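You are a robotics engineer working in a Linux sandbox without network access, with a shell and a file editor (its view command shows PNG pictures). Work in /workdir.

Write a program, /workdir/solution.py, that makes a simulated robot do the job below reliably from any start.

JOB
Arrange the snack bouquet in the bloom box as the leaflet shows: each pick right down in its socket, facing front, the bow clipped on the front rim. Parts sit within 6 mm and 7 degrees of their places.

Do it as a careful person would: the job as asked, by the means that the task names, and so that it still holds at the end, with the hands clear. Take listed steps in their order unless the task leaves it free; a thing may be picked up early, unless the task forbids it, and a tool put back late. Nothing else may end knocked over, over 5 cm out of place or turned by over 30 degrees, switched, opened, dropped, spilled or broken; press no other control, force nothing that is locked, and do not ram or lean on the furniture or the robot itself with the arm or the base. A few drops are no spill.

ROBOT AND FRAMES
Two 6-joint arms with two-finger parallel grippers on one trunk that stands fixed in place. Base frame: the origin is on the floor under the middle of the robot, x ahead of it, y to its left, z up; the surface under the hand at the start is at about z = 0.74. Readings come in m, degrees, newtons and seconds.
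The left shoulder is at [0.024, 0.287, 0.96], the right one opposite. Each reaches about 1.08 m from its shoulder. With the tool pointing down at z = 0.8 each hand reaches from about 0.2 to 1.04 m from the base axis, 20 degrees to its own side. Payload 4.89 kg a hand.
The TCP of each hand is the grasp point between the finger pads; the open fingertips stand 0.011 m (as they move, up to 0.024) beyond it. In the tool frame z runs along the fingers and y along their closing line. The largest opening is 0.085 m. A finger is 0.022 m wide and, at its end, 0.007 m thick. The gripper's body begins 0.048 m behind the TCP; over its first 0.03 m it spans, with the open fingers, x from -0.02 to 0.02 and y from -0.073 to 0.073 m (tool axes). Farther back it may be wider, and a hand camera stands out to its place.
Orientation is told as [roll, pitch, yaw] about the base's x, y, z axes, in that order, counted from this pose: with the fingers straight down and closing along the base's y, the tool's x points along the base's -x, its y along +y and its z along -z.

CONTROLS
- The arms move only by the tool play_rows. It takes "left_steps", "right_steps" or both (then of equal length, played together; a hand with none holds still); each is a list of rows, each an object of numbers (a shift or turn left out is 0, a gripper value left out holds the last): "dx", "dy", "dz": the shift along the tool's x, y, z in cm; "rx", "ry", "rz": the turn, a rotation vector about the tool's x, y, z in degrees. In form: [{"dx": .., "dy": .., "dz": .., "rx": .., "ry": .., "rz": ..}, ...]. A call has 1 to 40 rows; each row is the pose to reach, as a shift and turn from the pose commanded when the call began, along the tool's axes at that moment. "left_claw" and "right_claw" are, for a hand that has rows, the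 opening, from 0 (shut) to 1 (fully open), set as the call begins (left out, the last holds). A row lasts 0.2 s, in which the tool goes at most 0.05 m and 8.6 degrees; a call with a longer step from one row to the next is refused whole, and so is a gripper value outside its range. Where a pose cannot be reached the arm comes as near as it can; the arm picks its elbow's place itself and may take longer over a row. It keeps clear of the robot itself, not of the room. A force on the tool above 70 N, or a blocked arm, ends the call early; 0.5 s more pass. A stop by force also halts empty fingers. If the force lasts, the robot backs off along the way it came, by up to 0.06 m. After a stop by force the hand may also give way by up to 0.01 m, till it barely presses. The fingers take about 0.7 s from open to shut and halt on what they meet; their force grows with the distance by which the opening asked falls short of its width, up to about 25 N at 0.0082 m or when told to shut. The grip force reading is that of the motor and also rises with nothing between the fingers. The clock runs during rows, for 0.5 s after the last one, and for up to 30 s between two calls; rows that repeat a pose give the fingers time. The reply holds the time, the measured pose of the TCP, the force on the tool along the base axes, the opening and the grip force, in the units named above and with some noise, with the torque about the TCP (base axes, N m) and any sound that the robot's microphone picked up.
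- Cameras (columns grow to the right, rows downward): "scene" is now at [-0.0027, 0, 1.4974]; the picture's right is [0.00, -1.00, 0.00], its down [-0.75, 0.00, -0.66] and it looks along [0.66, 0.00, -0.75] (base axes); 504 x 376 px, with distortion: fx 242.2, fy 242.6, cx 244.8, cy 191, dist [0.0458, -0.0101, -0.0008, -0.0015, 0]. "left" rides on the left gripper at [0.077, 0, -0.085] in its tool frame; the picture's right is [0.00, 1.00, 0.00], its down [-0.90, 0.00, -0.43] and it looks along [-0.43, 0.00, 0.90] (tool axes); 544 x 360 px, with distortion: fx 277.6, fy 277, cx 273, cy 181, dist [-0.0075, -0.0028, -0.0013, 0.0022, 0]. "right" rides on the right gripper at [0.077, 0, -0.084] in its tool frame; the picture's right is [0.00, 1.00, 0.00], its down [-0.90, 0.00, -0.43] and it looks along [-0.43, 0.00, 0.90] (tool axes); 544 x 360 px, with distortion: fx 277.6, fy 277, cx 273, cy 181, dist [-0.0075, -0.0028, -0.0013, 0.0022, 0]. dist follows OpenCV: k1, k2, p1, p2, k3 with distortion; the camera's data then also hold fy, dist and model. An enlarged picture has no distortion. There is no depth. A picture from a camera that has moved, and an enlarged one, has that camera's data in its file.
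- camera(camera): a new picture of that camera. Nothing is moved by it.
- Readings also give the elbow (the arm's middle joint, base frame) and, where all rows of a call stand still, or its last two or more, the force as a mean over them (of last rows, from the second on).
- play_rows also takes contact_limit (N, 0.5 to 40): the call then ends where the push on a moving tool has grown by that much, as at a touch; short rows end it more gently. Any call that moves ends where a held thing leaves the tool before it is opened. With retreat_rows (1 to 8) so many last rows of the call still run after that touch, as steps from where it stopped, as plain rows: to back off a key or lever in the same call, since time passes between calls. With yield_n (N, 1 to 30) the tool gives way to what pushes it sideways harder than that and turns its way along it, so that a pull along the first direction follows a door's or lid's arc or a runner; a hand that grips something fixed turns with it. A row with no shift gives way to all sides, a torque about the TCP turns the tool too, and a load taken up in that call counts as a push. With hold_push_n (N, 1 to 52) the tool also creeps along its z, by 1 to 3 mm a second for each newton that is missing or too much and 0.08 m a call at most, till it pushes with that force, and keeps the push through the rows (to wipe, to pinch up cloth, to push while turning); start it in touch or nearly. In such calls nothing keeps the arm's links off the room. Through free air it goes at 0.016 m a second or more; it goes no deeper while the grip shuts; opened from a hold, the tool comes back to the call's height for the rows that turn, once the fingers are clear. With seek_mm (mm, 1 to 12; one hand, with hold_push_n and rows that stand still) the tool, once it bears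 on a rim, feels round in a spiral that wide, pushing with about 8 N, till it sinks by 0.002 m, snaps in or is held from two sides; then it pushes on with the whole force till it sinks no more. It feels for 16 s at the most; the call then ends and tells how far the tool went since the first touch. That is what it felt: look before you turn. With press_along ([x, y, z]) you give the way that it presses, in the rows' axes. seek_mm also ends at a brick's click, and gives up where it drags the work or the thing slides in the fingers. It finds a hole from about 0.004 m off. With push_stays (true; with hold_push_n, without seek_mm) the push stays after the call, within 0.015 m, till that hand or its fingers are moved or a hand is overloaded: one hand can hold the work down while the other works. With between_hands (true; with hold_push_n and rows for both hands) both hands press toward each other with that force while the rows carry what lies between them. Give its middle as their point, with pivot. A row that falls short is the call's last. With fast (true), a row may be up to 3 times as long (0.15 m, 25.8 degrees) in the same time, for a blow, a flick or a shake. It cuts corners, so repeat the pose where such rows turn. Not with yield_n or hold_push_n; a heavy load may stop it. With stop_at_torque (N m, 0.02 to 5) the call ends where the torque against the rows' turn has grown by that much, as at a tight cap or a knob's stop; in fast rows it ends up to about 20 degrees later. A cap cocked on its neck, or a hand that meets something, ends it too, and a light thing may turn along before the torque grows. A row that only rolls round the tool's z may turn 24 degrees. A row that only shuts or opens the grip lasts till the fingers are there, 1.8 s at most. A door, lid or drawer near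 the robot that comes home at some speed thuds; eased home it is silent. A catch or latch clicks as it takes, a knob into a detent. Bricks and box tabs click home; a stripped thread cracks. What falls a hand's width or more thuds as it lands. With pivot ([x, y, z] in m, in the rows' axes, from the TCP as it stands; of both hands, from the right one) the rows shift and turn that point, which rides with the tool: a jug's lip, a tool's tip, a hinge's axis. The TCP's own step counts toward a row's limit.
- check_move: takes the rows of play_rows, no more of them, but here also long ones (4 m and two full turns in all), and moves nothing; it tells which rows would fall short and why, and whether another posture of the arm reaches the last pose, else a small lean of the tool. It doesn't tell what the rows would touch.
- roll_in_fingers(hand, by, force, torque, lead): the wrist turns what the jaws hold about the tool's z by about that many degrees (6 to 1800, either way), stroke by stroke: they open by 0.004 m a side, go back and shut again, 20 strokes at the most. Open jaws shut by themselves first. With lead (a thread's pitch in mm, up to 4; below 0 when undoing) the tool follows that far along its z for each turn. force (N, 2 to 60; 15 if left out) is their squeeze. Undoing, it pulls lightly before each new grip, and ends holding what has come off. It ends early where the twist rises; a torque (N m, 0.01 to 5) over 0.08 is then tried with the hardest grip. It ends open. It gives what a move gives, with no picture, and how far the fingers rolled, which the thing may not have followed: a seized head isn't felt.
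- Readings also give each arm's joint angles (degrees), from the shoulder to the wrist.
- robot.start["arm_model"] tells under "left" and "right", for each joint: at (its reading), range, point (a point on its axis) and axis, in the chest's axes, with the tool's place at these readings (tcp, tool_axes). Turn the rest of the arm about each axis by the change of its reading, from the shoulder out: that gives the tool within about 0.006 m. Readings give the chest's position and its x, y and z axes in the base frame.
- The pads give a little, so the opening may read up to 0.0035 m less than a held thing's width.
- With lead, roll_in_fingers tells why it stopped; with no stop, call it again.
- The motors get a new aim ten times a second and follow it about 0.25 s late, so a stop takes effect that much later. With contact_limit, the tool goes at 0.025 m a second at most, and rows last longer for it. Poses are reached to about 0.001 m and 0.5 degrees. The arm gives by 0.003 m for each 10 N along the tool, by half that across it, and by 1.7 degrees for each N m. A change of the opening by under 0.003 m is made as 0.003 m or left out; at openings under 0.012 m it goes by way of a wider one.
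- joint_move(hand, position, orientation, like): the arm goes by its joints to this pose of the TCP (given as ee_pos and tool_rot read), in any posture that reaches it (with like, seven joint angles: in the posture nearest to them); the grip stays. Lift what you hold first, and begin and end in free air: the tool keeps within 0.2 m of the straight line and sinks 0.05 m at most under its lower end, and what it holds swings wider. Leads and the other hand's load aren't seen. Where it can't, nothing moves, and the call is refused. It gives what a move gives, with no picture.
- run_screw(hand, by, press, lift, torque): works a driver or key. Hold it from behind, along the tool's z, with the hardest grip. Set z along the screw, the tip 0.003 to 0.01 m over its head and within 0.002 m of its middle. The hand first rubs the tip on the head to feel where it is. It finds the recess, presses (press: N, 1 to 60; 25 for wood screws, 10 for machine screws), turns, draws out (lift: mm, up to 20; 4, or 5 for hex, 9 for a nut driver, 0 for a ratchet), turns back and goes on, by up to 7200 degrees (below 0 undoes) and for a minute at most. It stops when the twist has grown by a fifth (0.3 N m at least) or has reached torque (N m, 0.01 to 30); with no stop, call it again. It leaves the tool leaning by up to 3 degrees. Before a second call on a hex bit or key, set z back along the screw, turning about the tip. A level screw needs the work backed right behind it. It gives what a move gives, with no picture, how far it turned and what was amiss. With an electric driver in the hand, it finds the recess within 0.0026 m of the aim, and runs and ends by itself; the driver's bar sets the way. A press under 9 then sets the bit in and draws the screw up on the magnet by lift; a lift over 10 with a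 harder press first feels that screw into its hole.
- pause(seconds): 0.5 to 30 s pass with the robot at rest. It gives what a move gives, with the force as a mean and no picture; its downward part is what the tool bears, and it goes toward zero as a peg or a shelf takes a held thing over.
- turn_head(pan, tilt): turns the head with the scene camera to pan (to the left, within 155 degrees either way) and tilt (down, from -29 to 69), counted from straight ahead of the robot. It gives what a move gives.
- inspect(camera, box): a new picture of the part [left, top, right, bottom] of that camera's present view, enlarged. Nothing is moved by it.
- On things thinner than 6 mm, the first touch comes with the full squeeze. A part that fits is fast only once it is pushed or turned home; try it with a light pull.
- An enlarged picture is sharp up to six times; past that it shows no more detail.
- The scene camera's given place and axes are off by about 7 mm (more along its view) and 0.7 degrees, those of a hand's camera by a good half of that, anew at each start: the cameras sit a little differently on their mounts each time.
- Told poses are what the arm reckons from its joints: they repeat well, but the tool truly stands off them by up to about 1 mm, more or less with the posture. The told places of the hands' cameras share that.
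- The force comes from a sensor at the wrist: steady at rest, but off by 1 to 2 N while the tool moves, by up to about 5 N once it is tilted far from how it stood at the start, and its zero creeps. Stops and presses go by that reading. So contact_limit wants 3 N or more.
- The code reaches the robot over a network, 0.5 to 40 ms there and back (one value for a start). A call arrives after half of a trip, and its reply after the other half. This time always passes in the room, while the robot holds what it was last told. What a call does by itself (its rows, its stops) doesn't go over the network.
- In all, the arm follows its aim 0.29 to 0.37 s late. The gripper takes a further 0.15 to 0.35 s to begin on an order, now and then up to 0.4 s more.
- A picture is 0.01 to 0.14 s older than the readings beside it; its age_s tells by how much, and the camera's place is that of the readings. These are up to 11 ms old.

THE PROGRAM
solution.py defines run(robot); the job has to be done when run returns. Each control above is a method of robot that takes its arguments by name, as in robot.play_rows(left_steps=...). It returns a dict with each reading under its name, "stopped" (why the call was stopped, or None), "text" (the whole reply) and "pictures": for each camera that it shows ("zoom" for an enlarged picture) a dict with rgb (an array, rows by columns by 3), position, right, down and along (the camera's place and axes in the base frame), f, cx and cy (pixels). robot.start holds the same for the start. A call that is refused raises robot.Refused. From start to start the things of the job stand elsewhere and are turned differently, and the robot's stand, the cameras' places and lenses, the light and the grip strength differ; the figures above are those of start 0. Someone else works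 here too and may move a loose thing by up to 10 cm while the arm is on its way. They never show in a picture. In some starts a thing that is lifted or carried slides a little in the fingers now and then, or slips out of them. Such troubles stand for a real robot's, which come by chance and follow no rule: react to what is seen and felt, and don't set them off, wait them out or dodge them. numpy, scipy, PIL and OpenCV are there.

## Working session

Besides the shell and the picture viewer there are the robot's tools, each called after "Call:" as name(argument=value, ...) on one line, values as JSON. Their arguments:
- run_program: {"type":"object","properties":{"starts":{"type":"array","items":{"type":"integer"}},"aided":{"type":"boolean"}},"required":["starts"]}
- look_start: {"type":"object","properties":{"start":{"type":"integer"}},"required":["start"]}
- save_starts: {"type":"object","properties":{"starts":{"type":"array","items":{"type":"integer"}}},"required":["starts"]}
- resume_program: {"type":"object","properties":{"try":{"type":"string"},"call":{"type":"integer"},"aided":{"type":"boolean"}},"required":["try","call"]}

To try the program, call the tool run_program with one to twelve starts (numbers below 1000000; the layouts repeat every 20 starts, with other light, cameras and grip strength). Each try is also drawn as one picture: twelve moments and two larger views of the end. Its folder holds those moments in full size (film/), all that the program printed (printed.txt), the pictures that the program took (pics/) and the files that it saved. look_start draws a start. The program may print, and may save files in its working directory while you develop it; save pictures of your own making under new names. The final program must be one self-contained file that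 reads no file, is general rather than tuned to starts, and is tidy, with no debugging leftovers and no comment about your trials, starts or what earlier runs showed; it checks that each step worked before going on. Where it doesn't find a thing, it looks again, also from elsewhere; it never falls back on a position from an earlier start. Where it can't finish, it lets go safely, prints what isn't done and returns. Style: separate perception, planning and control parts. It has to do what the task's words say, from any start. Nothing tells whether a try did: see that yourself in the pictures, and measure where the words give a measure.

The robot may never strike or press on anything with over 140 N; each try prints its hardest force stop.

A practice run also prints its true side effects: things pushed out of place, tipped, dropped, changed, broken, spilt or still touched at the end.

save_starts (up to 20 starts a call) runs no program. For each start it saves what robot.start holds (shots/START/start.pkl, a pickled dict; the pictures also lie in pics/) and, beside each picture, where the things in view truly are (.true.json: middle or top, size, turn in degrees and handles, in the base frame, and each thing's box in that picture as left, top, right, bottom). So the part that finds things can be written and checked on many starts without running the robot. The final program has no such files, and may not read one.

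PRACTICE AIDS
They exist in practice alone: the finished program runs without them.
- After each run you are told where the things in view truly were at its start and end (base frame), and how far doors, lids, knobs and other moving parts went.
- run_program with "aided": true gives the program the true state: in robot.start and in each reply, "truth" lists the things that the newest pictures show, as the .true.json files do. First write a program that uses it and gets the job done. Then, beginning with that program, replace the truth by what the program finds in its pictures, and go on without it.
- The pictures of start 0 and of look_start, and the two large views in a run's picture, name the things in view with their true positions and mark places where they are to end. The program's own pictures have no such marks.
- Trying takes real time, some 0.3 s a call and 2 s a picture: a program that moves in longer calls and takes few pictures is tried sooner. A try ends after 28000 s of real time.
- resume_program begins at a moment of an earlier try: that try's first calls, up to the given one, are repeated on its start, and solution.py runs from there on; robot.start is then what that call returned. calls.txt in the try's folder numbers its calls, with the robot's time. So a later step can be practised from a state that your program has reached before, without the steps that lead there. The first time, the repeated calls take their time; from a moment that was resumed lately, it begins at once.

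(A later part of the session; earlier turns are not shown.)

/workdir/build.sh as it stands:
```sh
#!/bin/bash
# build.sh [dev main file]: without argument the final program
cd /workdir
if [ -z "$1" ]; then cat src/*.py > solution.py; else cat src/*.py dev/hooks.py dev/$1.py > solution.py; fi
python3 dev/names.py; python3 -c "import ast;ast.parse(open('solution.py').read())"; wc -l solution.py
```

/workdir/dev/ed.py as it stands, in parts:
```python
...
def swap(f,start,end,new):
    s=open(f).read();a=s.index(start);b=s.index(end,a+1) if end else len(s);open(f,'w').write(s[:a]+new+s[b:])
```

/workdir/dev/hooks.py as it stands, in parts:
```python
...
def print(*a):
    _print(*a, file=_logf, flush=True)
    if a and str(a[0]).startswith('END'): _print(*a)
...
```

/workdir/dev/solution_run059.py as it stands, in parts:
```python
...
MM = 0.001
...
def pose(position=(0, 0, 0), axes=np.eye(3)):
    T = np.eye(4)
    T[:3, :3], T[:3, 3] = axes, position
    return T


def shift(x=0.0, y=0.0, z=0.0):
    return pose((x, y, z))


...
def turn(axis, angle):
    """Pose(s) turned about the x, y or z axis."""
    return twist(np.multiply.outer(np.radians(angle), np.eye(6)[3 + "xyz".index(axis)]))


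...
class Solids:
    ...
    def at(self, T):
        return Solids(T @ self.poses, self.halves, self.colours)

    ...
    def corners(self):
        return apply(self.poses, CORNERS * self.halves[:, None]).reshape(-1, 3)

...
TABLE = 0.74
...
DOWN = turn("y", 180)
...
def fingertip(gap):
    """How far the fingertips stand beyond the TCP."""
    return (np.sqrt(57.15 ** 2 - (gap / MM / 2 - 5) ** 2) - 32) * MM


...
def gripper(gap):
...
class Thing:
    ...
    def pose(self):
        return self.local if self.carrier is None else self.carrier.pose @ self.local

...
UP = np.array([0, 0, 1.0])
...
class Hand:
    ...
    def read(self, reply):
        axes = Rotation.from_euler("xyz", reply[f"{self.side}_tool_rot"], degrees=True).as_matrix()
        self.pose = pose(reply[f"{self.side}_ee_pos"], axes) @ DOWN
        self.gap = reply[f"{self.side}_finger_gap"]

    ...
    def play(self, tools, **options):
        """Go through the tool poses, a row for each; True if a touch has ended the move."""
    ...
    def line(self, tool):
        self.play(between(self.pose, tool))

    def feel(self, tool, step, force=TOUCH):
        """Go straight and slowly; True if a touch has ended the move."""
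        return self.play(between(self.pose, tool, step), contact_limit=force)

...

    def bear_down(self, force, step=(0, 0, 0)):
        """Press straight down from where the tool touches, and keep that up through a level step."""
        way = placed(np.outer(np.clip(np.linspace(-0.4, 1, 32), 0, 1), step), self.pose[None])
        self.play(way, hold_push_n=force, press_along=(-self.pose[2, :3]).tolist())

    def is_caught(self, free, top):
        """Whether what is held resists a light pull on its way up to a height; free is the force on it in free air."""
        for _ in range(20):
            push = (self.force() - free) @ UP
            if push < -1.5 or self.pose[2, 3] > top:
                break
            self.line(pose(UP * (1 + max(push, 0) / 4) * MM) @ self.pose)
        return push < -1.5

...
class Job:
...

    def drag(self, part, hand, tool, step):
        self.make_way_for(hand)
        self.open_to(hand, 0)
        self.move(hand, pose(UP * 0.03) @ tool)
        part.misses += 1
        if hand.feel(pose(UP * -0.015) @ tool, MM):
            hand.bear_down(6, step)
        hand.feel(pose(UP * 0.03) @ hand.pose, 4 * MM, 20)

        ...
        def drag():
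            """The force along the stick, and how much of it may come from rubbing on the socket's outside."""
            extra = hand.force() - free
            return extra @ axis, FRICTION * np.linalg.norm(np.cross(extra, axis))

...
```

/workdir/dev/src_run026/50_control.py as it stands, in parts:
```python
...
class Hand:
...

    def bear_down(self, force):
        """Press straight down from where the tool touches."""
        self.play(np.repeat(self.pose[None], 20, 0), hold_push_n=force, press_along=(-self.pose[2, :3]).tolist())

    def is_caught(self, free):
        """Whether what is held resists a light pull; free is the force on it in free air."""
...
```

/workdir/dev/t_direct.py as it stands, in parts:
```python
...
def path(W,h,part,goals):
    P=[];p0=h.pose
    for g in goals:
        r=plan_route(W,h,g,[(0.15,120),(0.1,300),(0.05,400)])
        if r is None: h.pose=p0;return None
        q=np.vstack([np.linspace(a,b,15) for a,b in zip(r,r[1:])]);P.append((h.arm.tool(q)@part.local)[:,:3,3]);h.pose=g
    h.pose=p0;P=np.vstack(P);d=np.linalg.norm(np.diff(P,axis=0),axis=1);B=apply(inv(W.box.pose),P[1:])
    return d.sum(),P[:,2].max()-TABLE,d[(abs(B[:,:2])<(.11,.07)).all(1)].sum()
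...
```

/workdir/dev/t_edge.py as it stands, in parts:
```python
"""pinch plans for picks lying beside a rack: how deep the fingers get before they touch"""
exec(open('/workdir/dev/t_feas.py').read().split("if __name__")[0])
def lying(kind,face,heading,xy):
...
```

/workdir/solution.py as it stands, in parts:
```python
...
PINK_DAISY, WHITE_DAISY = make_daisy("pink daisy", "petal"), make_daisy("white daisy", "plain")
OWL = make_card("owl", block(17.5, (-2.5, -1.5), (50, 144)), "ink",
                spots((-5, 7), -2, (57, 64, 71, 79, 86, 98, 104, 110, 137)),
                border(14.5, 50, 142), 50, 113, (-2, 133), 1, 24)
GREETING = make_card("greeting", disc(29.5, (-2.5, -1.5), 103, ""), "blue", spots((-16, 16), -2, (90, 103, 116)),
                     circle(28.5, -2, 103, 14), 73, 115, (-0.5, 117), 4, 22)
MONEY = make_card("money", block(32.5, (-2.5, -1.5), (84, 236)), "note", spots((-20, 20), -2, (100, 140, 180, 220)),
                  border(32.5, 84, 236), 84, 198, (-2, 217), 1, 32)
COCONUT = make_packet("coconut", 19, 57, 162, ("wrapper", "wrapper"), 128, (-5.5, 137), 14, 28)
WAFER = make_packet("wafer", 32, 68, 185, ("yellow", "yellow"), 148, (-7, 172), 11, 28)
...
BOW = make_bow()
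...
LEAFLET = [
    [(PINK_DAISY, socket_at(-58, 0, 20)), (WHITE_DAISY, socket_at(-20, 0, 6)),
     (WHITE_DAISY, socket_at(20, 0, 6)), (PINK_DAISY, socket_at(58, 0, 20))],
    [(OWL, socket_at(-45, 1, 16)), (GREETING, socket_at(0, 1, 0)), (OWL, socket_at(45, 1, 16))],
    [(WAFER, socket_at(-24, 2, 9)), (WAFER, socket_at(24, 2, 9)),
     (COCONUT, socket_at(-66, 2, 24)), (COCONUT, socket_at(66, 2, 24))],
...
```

View /workdir/runs/059_start169/film.png

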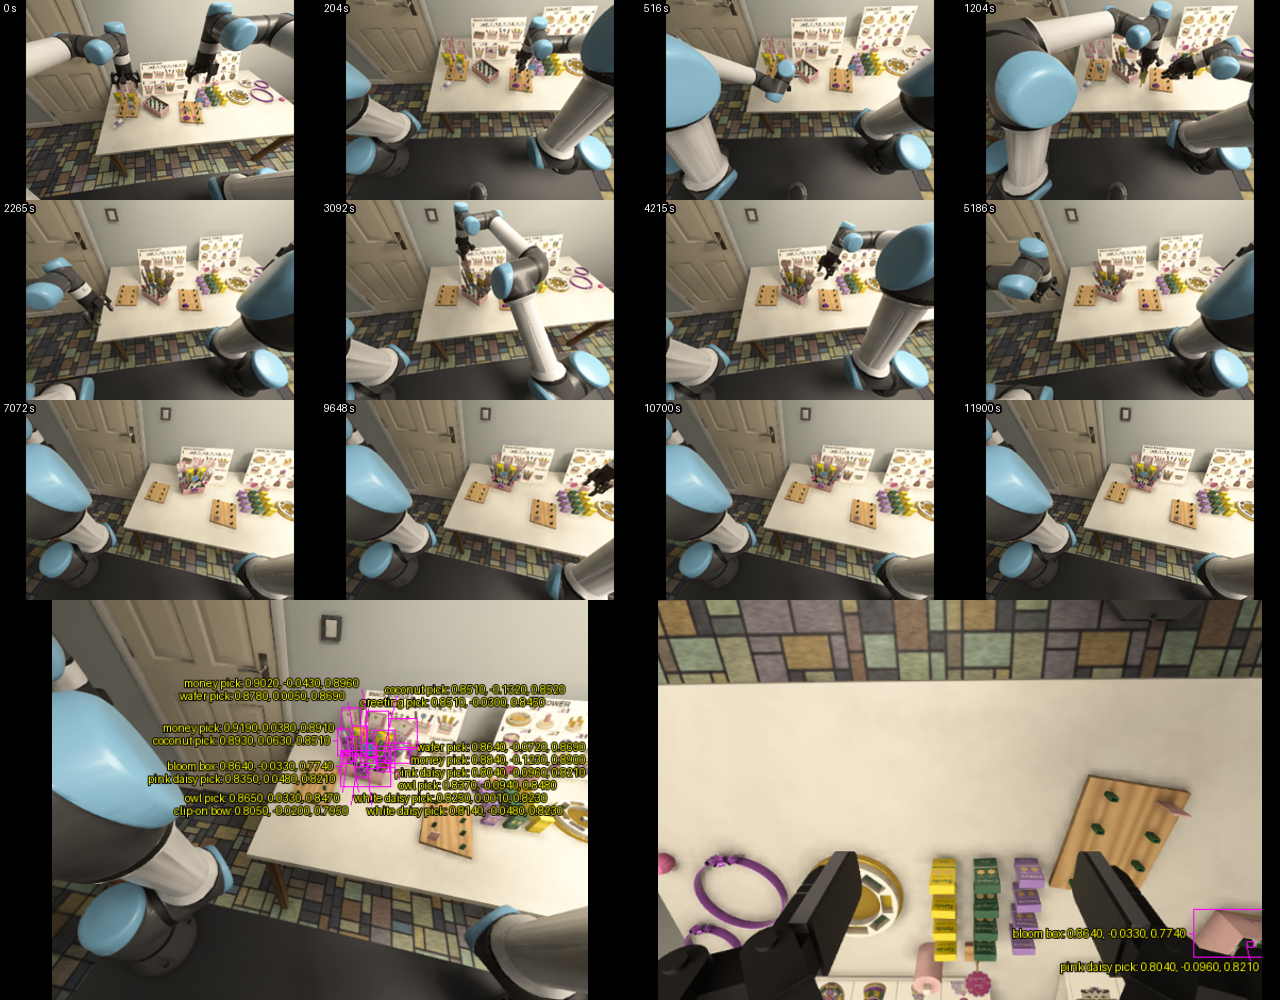

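```bash
cd /workdir && python3 - <<'EOF'
import sys; sys.path.insert(0,'/workdir/dev'); from ed import *
swap(C,'    def bear_down(self','    def is_caught(self','''    def bear_down(self, force):
        """Press straight down from where the tool touches."""
        self.play(np.repeat(self.pose[None], 32, 0), hold_push_n=force, press_along=(-self.pose[2, :3]).tolist())

''')
sub(C,'''    def drag(self, part, hand, tool, step):
''','''    def drag(self, part, hand, tool, step):
        """Draw a lying part along under the shut fingertips, at a height where they cannot scrape the table."""
''')
sub(C,'''        if hand.feel(pose(UP * -0.015) @ tool, MM):
            hand.bear_down(6, step)
''','''        touched = hand.feel(pose(UP * -0.015) @ tool, MM)
        pressing = pose(UP * -0.002) @ hand.pose
        if touched and gripper(0).at(pressing).corners()[:, 2].min() > TABLE:
            hand.line(pressing)
            hand.feel(pose(step) @ hand.pose, 2 * MM, 10)
''')
EOF
./build.sh && diff dev/solution_run059.py solution.py; awk 'length>120' solution.py | wc -l
python3 - <<'EOF'
exec(open('/workdir/solution.py').read())
for lean in (0,25):
    T=shift(.5,0,TABLE+.004)@turn('y',lean)@DOWN@shift(z=-fingertip(0));print(lean,gripper(0).at(T).corners()[:,2].min()-TABLE)
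EOF
cp solution.py dev/solution_run060.py; cp -r src dev/src_run060
```

```text
2286 solution.py
1532,1535c1532,1534
<     def bear_down(self, force, step=(0, 0, 0)):
<         """Press straight down from where the tool touches, and keep that up through a level step."""
<         way = placed(np.outer(np.clip(np.linspace(-0.4, 1, 32), 0, 1), step), self.pose[None])
<         self.play(way, hold_push_n=force, press_along=(-self.pose[2, :3]).tolist())
---
>     def bear_down(self, force):
>         """Press straight down from where the tool touches."""
>         self.play(np.repeat(self.pose[None], 32, 0), hold_push_n=force, press_along=(-self.pose[2, :3]).tolist())
1985a1985
>         """Draw a lying part along under the shut fingertips, at a height where they cannot scrape the table."""
1990,1991c1990,1994
<         if hand.feel(pose(UP * -0.015) @ tool, MM):
<             hand.bear_down(6, step)
---
>         touched = hand.feel(pose(UP * -0.015) @ tool, MM)
>         pressing = pose(UP * -0.002) @ hand.pose
>         if touched and gripper(0).at(pressing).corners()[:, 2].min() > TABLE:
>             hand.line(pressing)
>             hand.feel(pose(step) @ hand.pose, 2 * MM, 10)
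0
0 0.0040000000000000036
25 -0.0006488008791477595
```

Call:
run_program(starts=[206,214])

```text
start 206: the program ran to its end; ended at 1924 s after 804 calls; force stops 0; side effects: none; picture: runs/060_start206/film.png
truly, at the start (base frame, m): bloom box middle [0.655, -0.036, 0.774], turned -17.0 degrees; pink daisy pick middle [0.604, -0.315, 0.749], turned -144.0 degrees; white daisy pick middle [0.669, -0.199, 0.801], turned -78.0 degrees; white daisy pick middle [0.688, -0.293, 0.801], turned -78.0 degrees; pink daisy pick middle [0.727, -0.187, 0.801], turned -78.0 degrees; owl pick middle [0.792, -0.174, 0.828], turned -78.0 degrees; greeting pick middle [0.753, -0.28, 0.823], turned -78.0 degrees; owl pick middle [0.811, -0.268, 0.828], turned -78.0 degrees; coconut pick middle [0.461, 0.229, 0.837], turned -60.0 degrees; wafer pick middle [0.513, 0.259, 0.848], turned -60.0 degrees; wafer pick middle [0.561, 0.175, 0.848], turned -60.0 degrees; coconut pick middle [0.509, 0.146, 0.837], turned -60.0 degrees; money pick middle [0.568, 0.29, 0.874], turned -60.0 degrees; money pick middle [0.616, 0.207, 0.874], turned -60.0 degrees; money pick middle [0.621, 0.32, 0.874], turned -60.0 degrees; clip-on bow middle [0.611, -0.211, 0.786], turned -78.0 degrees
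truly, at the end (base frame, m): bloom box middle [0.651, -0.036, 0.774], turned -17.0 degrees; pink daisy pick middle [0.708, -0.101, 0.821], turned -21.0 degrees; white daisy pick middle [0.613, -0.072, 0.823], turned -21.0 degrees; white daisy pick middle [0.661, -0.087, 0.823], turned -21.0 degrees; pink daisy pick middle [0.567, -0.058, 0.821], turned -18.0 degrees; owl pick middle [0.709, -0.068, 0.847], turned -17.0 degrees; greeting pick middle [0.647, -0.049, 0.845], turned -18.0 degrees; owl pick middle [0.585, -0.03, 0.847], turned -18.0 degrees; coconut pick middle [0.559, 0.001, 0.852], turned -18.0 degrees; wafer pick middle [0.616, -0.017, 0.869], turned -16.0 degrees; wafer pick middle [0.69, -0.041, 0.87], turned -20.0 degrees; coconut pick middle [0.748, -0.058, 0.852], turned -17.0 degrees; money pick middle [0.584, 0.025, 0.89], turned -17.0 degrees; money pick middle [0.741, -0.024, 0.89], turned -18.0 degrees; money pick middle [0.662, 0.0, 0.896], turned -17.0 degrees; clip-on bow middle [0.634, -0.095, 0.794], turned -17.0 degrees
Trouble: the fingers did not close on the pink daisy.
Trouble: the fingers did not close on the pink daisy.
Trouble: the fingers did not close on the pink daisy.
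Trouble: the money did not go into its seat.

start 214: the program ran to its end; ended at 2053 s after 835 calls; force stops 0; side effects: none; picture: runs/060_start214/film.png
truly, at the start (base frame, m): bloom box middle [0.63, 0.051, 0.774], turned 66.0 degrees; pink daisy pick middle [0.612, -0.321, 0.801], turned -90.0 degrees; white daisy pick middle [0.672, -0.225, 0.801], turned -90.0 degrees; white daisy pick middle [0.65, -0.316, 0.762], turned -160.0 degrees; pink daisy pick middle [0.732, -0.225, 0.801], turned -90.0 degrees; owl pick middle [0.798, -0.225, 0.828], turned -90.0 degrees; greeting pick middle [0.738, -0.321, 0.823], turned -90.0 degrees; owl pick middle [0.797, -0.321, 0.828], turned -90.0 degrees; coconut pick middle [0.531, 0.386, 0.747], turned 21.0 degrees; wafer pick middle [0.64, 0.364, 0.848], turned -85.0 degrees; wafer pick middle [0.648, 0.268, 0.848], turned -85.0 degrees; coconut pick middle [0.59, 0.204, 0.747], turned -90.0 degrees; money pick middle [0.703, 0.369, 0.874], turned -85.0 degrees; money pick middle [0.712, 0.273, 0.874], turned -85.0 degrees; money pick middle [0.763, 0.374, 0.874], turned -85.0 degrees; clip-on bow middle [0.613, -0.225, 0.786], turned -90.0 degrees
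truly, at the end (base frame, m): bloom box middle [0.627, 0.051, 0.774], turned 66.0 degrees; pink daisy pick middle [0.639, -0.035, 0.821], turned 62.0 degrees; white daisy pick middle [0.659, 0.01, 0.823], turned 64.0 degrees; white daisy pick middle [0.679, 0.056, 0.823], turned 66.0 degrees; pink daisy pick middle [0.698, 0.1, 0.821], turned 66.0 degrees; owl pick middle [0.666, 0.105, 0.848], turned 65.0 degrees; greeting pick middle [0.639, 0.046, 0.845], turned 66.0 degrees; owl pick middle [0.613, -0.013, 0.847], turned 66.0 degrees; coconut pick middle [0.66, 0.145, 0.852], turned 66.0 degrees; wafer pick middle [0.605, 0.019, 0.869], turned 66.0 degrees; wafer pick middle [0.636, 0.09, 0.869], turned 65.0 degrees; coconut pick middle [0.58, -0.037, 0.852], turned 63.0 degrees; money pick middle [0.559, -0.009, 0.89], turned 66.0 degrees; money pick middle [0.593, 0.066, 0.896], turned 65.0 degrees; money pick middle [0.626, 0.142, 0.89], turned 66.0 degrees; clip-on bow middle [0.684, 0.029, 0.794], turned 66.0 degrees
Trouble: the fingers did not close on the white daisy.
Trouble: the fingers did not close on the coconut.
Trouble: the fingers did not close on the coconut.
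```

```bash
cd /workdir && cmp solution.py dev/solution_run060.py && echo final_ok; python3 - <<'EOF'
N=dict(B='bloom box',p='pink daisy pick',w='white daisy pick',o='owl pick',g='greeting pick',c='coconut pick',f='wafer pick',m='money pick',b='clip-on bow')
D={206:"651 -36 774 -17;708 -101 821 -21;613 -72 823 -21;661 -87 823 -21;567 -58 821 -18;709 -68 847 -17;647 -49 845 -18;585 -30 847 -18;559 1 852 -18;616 -17 869 -16;690 -41 870 -20;748 -58 852 -17;584 25 890 -17;741 -24 890 -18;662 0 896 -17;634 -95 794 -17",
214:"627 51 774 66;639 -35 821 62;659 10 823 64;679 56 823 66;698 100 821 66;666 105 848 65;639 46 845 66;613 -13 847 66;660 145 852 66;605 19 869 66;636 90 869 65;580 -37 852 63;559 -9 890 66;593 66 896 65;626 142 890 66;684 29 794 66",
168:"608 -3 774 -122;608 83 821 -118;583 43 823 -125;557 1 823 -124;530 -41 821 -118;631 60 847 -121;597 5 845 -122;562 -51 847 -122;562 -91 852 -121;635 26 869 -122;594 -39 869 -121;667 77 852 -122;684 47 890 -122;641 -23 896 -123;598 -94 890 -121;556 30 794 -122",
170:"540 104 774 42;625 120 821 40;553 54 823 43;589 88 823 44;517 22 821 45;597 138 848 42;549 94 845 42;501 51 847 42;461 43 852 41;506 84 869 41;564 136 870 41;609 177 852 39;453 77 890 41;514 133 896 42;576 189 890 42;582 60 795 42",
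171:"604 -62 774 -37;518 -54 821 -36;596 -113 823 -41;557 -83 824 -37;635 -143 821 -41;544 -34 847 -36;596 -73 845 -37;648 -113 847 -36;529 4 852 -41;578 -33 869 -38;639 -80 870 -41;688 -117 852 -36;562 19 890 -39;627 -32 896 -39;693 -82 890 -38;567 -111 795 -40",
176:"579 37 774 -18;495 17 821 -19;541 1 823 -16;588 -14 823 -16;634 -30 821 -21;636 3 847 -18;575 24 845 -18;513 44 847 -17;675 13 852 -18;544 56 869 -19;618 32 869 -19;487 76 852 -19;512 99 890 -18;591 73 896 -18;669 48 890 -18;560 -22 795 -18",
177:"711 48 774 6;643 -6 821 6;692 0 823 9;741 5 823 4;789 11 821 3;777 41 847 7;713 34 845 7;648 27 848 6;809 67 852 5;671 52 869 5;749 61 870 5;612 45 852 6;625 78 890 4;707 87 896 5;790 96 890 5;721 -13 795 5",
178:"585 -66 774 -89;538 7 821 -90;539 -42 823 -86;540 -92 823 -86;541 -140 821 -87;572 -131 847 -86;571 -66 845 -88;570 -1 847 -87;590 34 852 -89;591 -27 869 -90;593 -104 869 -90;595 -165 852 -89;621 18 890 -88;623 -65 896 -88;625 -147 890 -88;524 -68 794 -89",
179:"558 146 774 150;645 148 821 147;603 173 823 151;560 198 823 152;518 223 821 149;509 191 847 150;565 158 845 150;621 125 848 149;640 89 852 149;588 120 870 150;521 160 869 150;468 190 852 152;610 71 890 150;539 113 896 150;468 155 890 150;590 198 795 149",
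182:"560 -43 774 -62;485 1 821 -59;508 -43 823 -62;531 -86 823 -65;554 -130 821 -62;578 -107 848 -61;548 -50 845 -62;518 8 848 -63;520 48 852 -62;548 -5 869 -64;585 -74 870 -62;613 -128 852 -61;595 -25 896 -62;555 48 890 -61;632 -98 890 -63;506 -73 795 -64",
186:"651 -34 774 -17;708 -99 821 -21;615 -70 823 -13;661 -85 823 -21;567 -56 821 -19;709 -66 847 -17;647 -47 845 -17;585 -28 847 -16;559 3 852 -17;616 -15 869 -21;690 -38 870 -18;748 -56 852 -16;584 27 890 -18;742 -22 890 -16;662 3 896 -18;635 -93 795 -18",
194:"628 50 774 66;640 -35 821 69;660 9 823 70;679 54 823 66;699 99 821 69;667 104 847 65;640 44 845 63;614 -15 847 67;661 144 852 67;605 18 869 67;637 88 869 66;580 -38 852 64;559 -10 890 66;593 66 896 66;626 141 890 66;684 27 794 66"}
import numpy as np
exec(open('/workdir/solution.py').read())
K=dict(p=(PINK_DAISY,45),w=(WHITE_DAISY,45),o=(OWL,72),g=(GREETING,67),c=(COCONUT,81),f=(WAFER,92),m=(MONEY,118),b=(BOW,-14))
Y=dict(p=-6.5,w=-6.5,o=-.5,g=-.5,c=-5.5,f=-5.5,m=-.5,b=-5.5)
for s,t in D.items():
    r=np.array([x.split() for x in t.split(';')],float);B=shift(*r[0,:2]*MM,TABLE)@turn('z',r[0,3]);e=[];used=set()
    for k,x in zip('pwwpogocffcmmmb',r[1:]):
        d,i=min((np.linalg.norm((B@seat@shift(0,Y[k]*MM,K[k][1]*MM))[:3,3]/MM-x[:3]),id(seat)) for st in LEAFLET for kk,seat in st if kk is K[k][0]);e.append(d);used.add(i)
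    print(s,'seats',len(used),'max mm %.1f'%max(e),'max deg',abs(r[1:,3]-r[0,3]).max())
EOF
for d in runs/059_* runs/060_*; do echo -n "${d##*start}:$(grep -c 'left the tool' $d/printed.txt)/$(grep -c 'has slid' $d/printed.txt) "; done
```

```text
final_ok
206 seats 15 max mm 1.7 max deg 4.0
214 seats 15 max mm 3.3 max deg 4.0
168 seats 15 max mm 1.6 max deg 4.0
170 seats 15 max mm 2.2 max deg 3.0
171 seats 15 max mm 1.7 max deg 4.0
176 seats 15 max mm 2.2 max deg 3.0
177 seats 15 max mm 4.1 max deg 3.0
178 seats 15 max mm 1.4 max deg 3.0
179 seats 15 max mm 2.2 max deg 3.0
182 seats 15 max mm 2.3 max deg 3.0
186 seats 15 max mm 2.5 max deg 4.0
194 seats 15 max mm 1.8 max deg 4.0
168:0/0 169:1/0 170:0/0 171:0/0 176:0/0 177:1/0 178:0/0 179:4/1 182:1/1 186:3/3 193:4/0 194:0/0 206:0/0 214:0/0 
```

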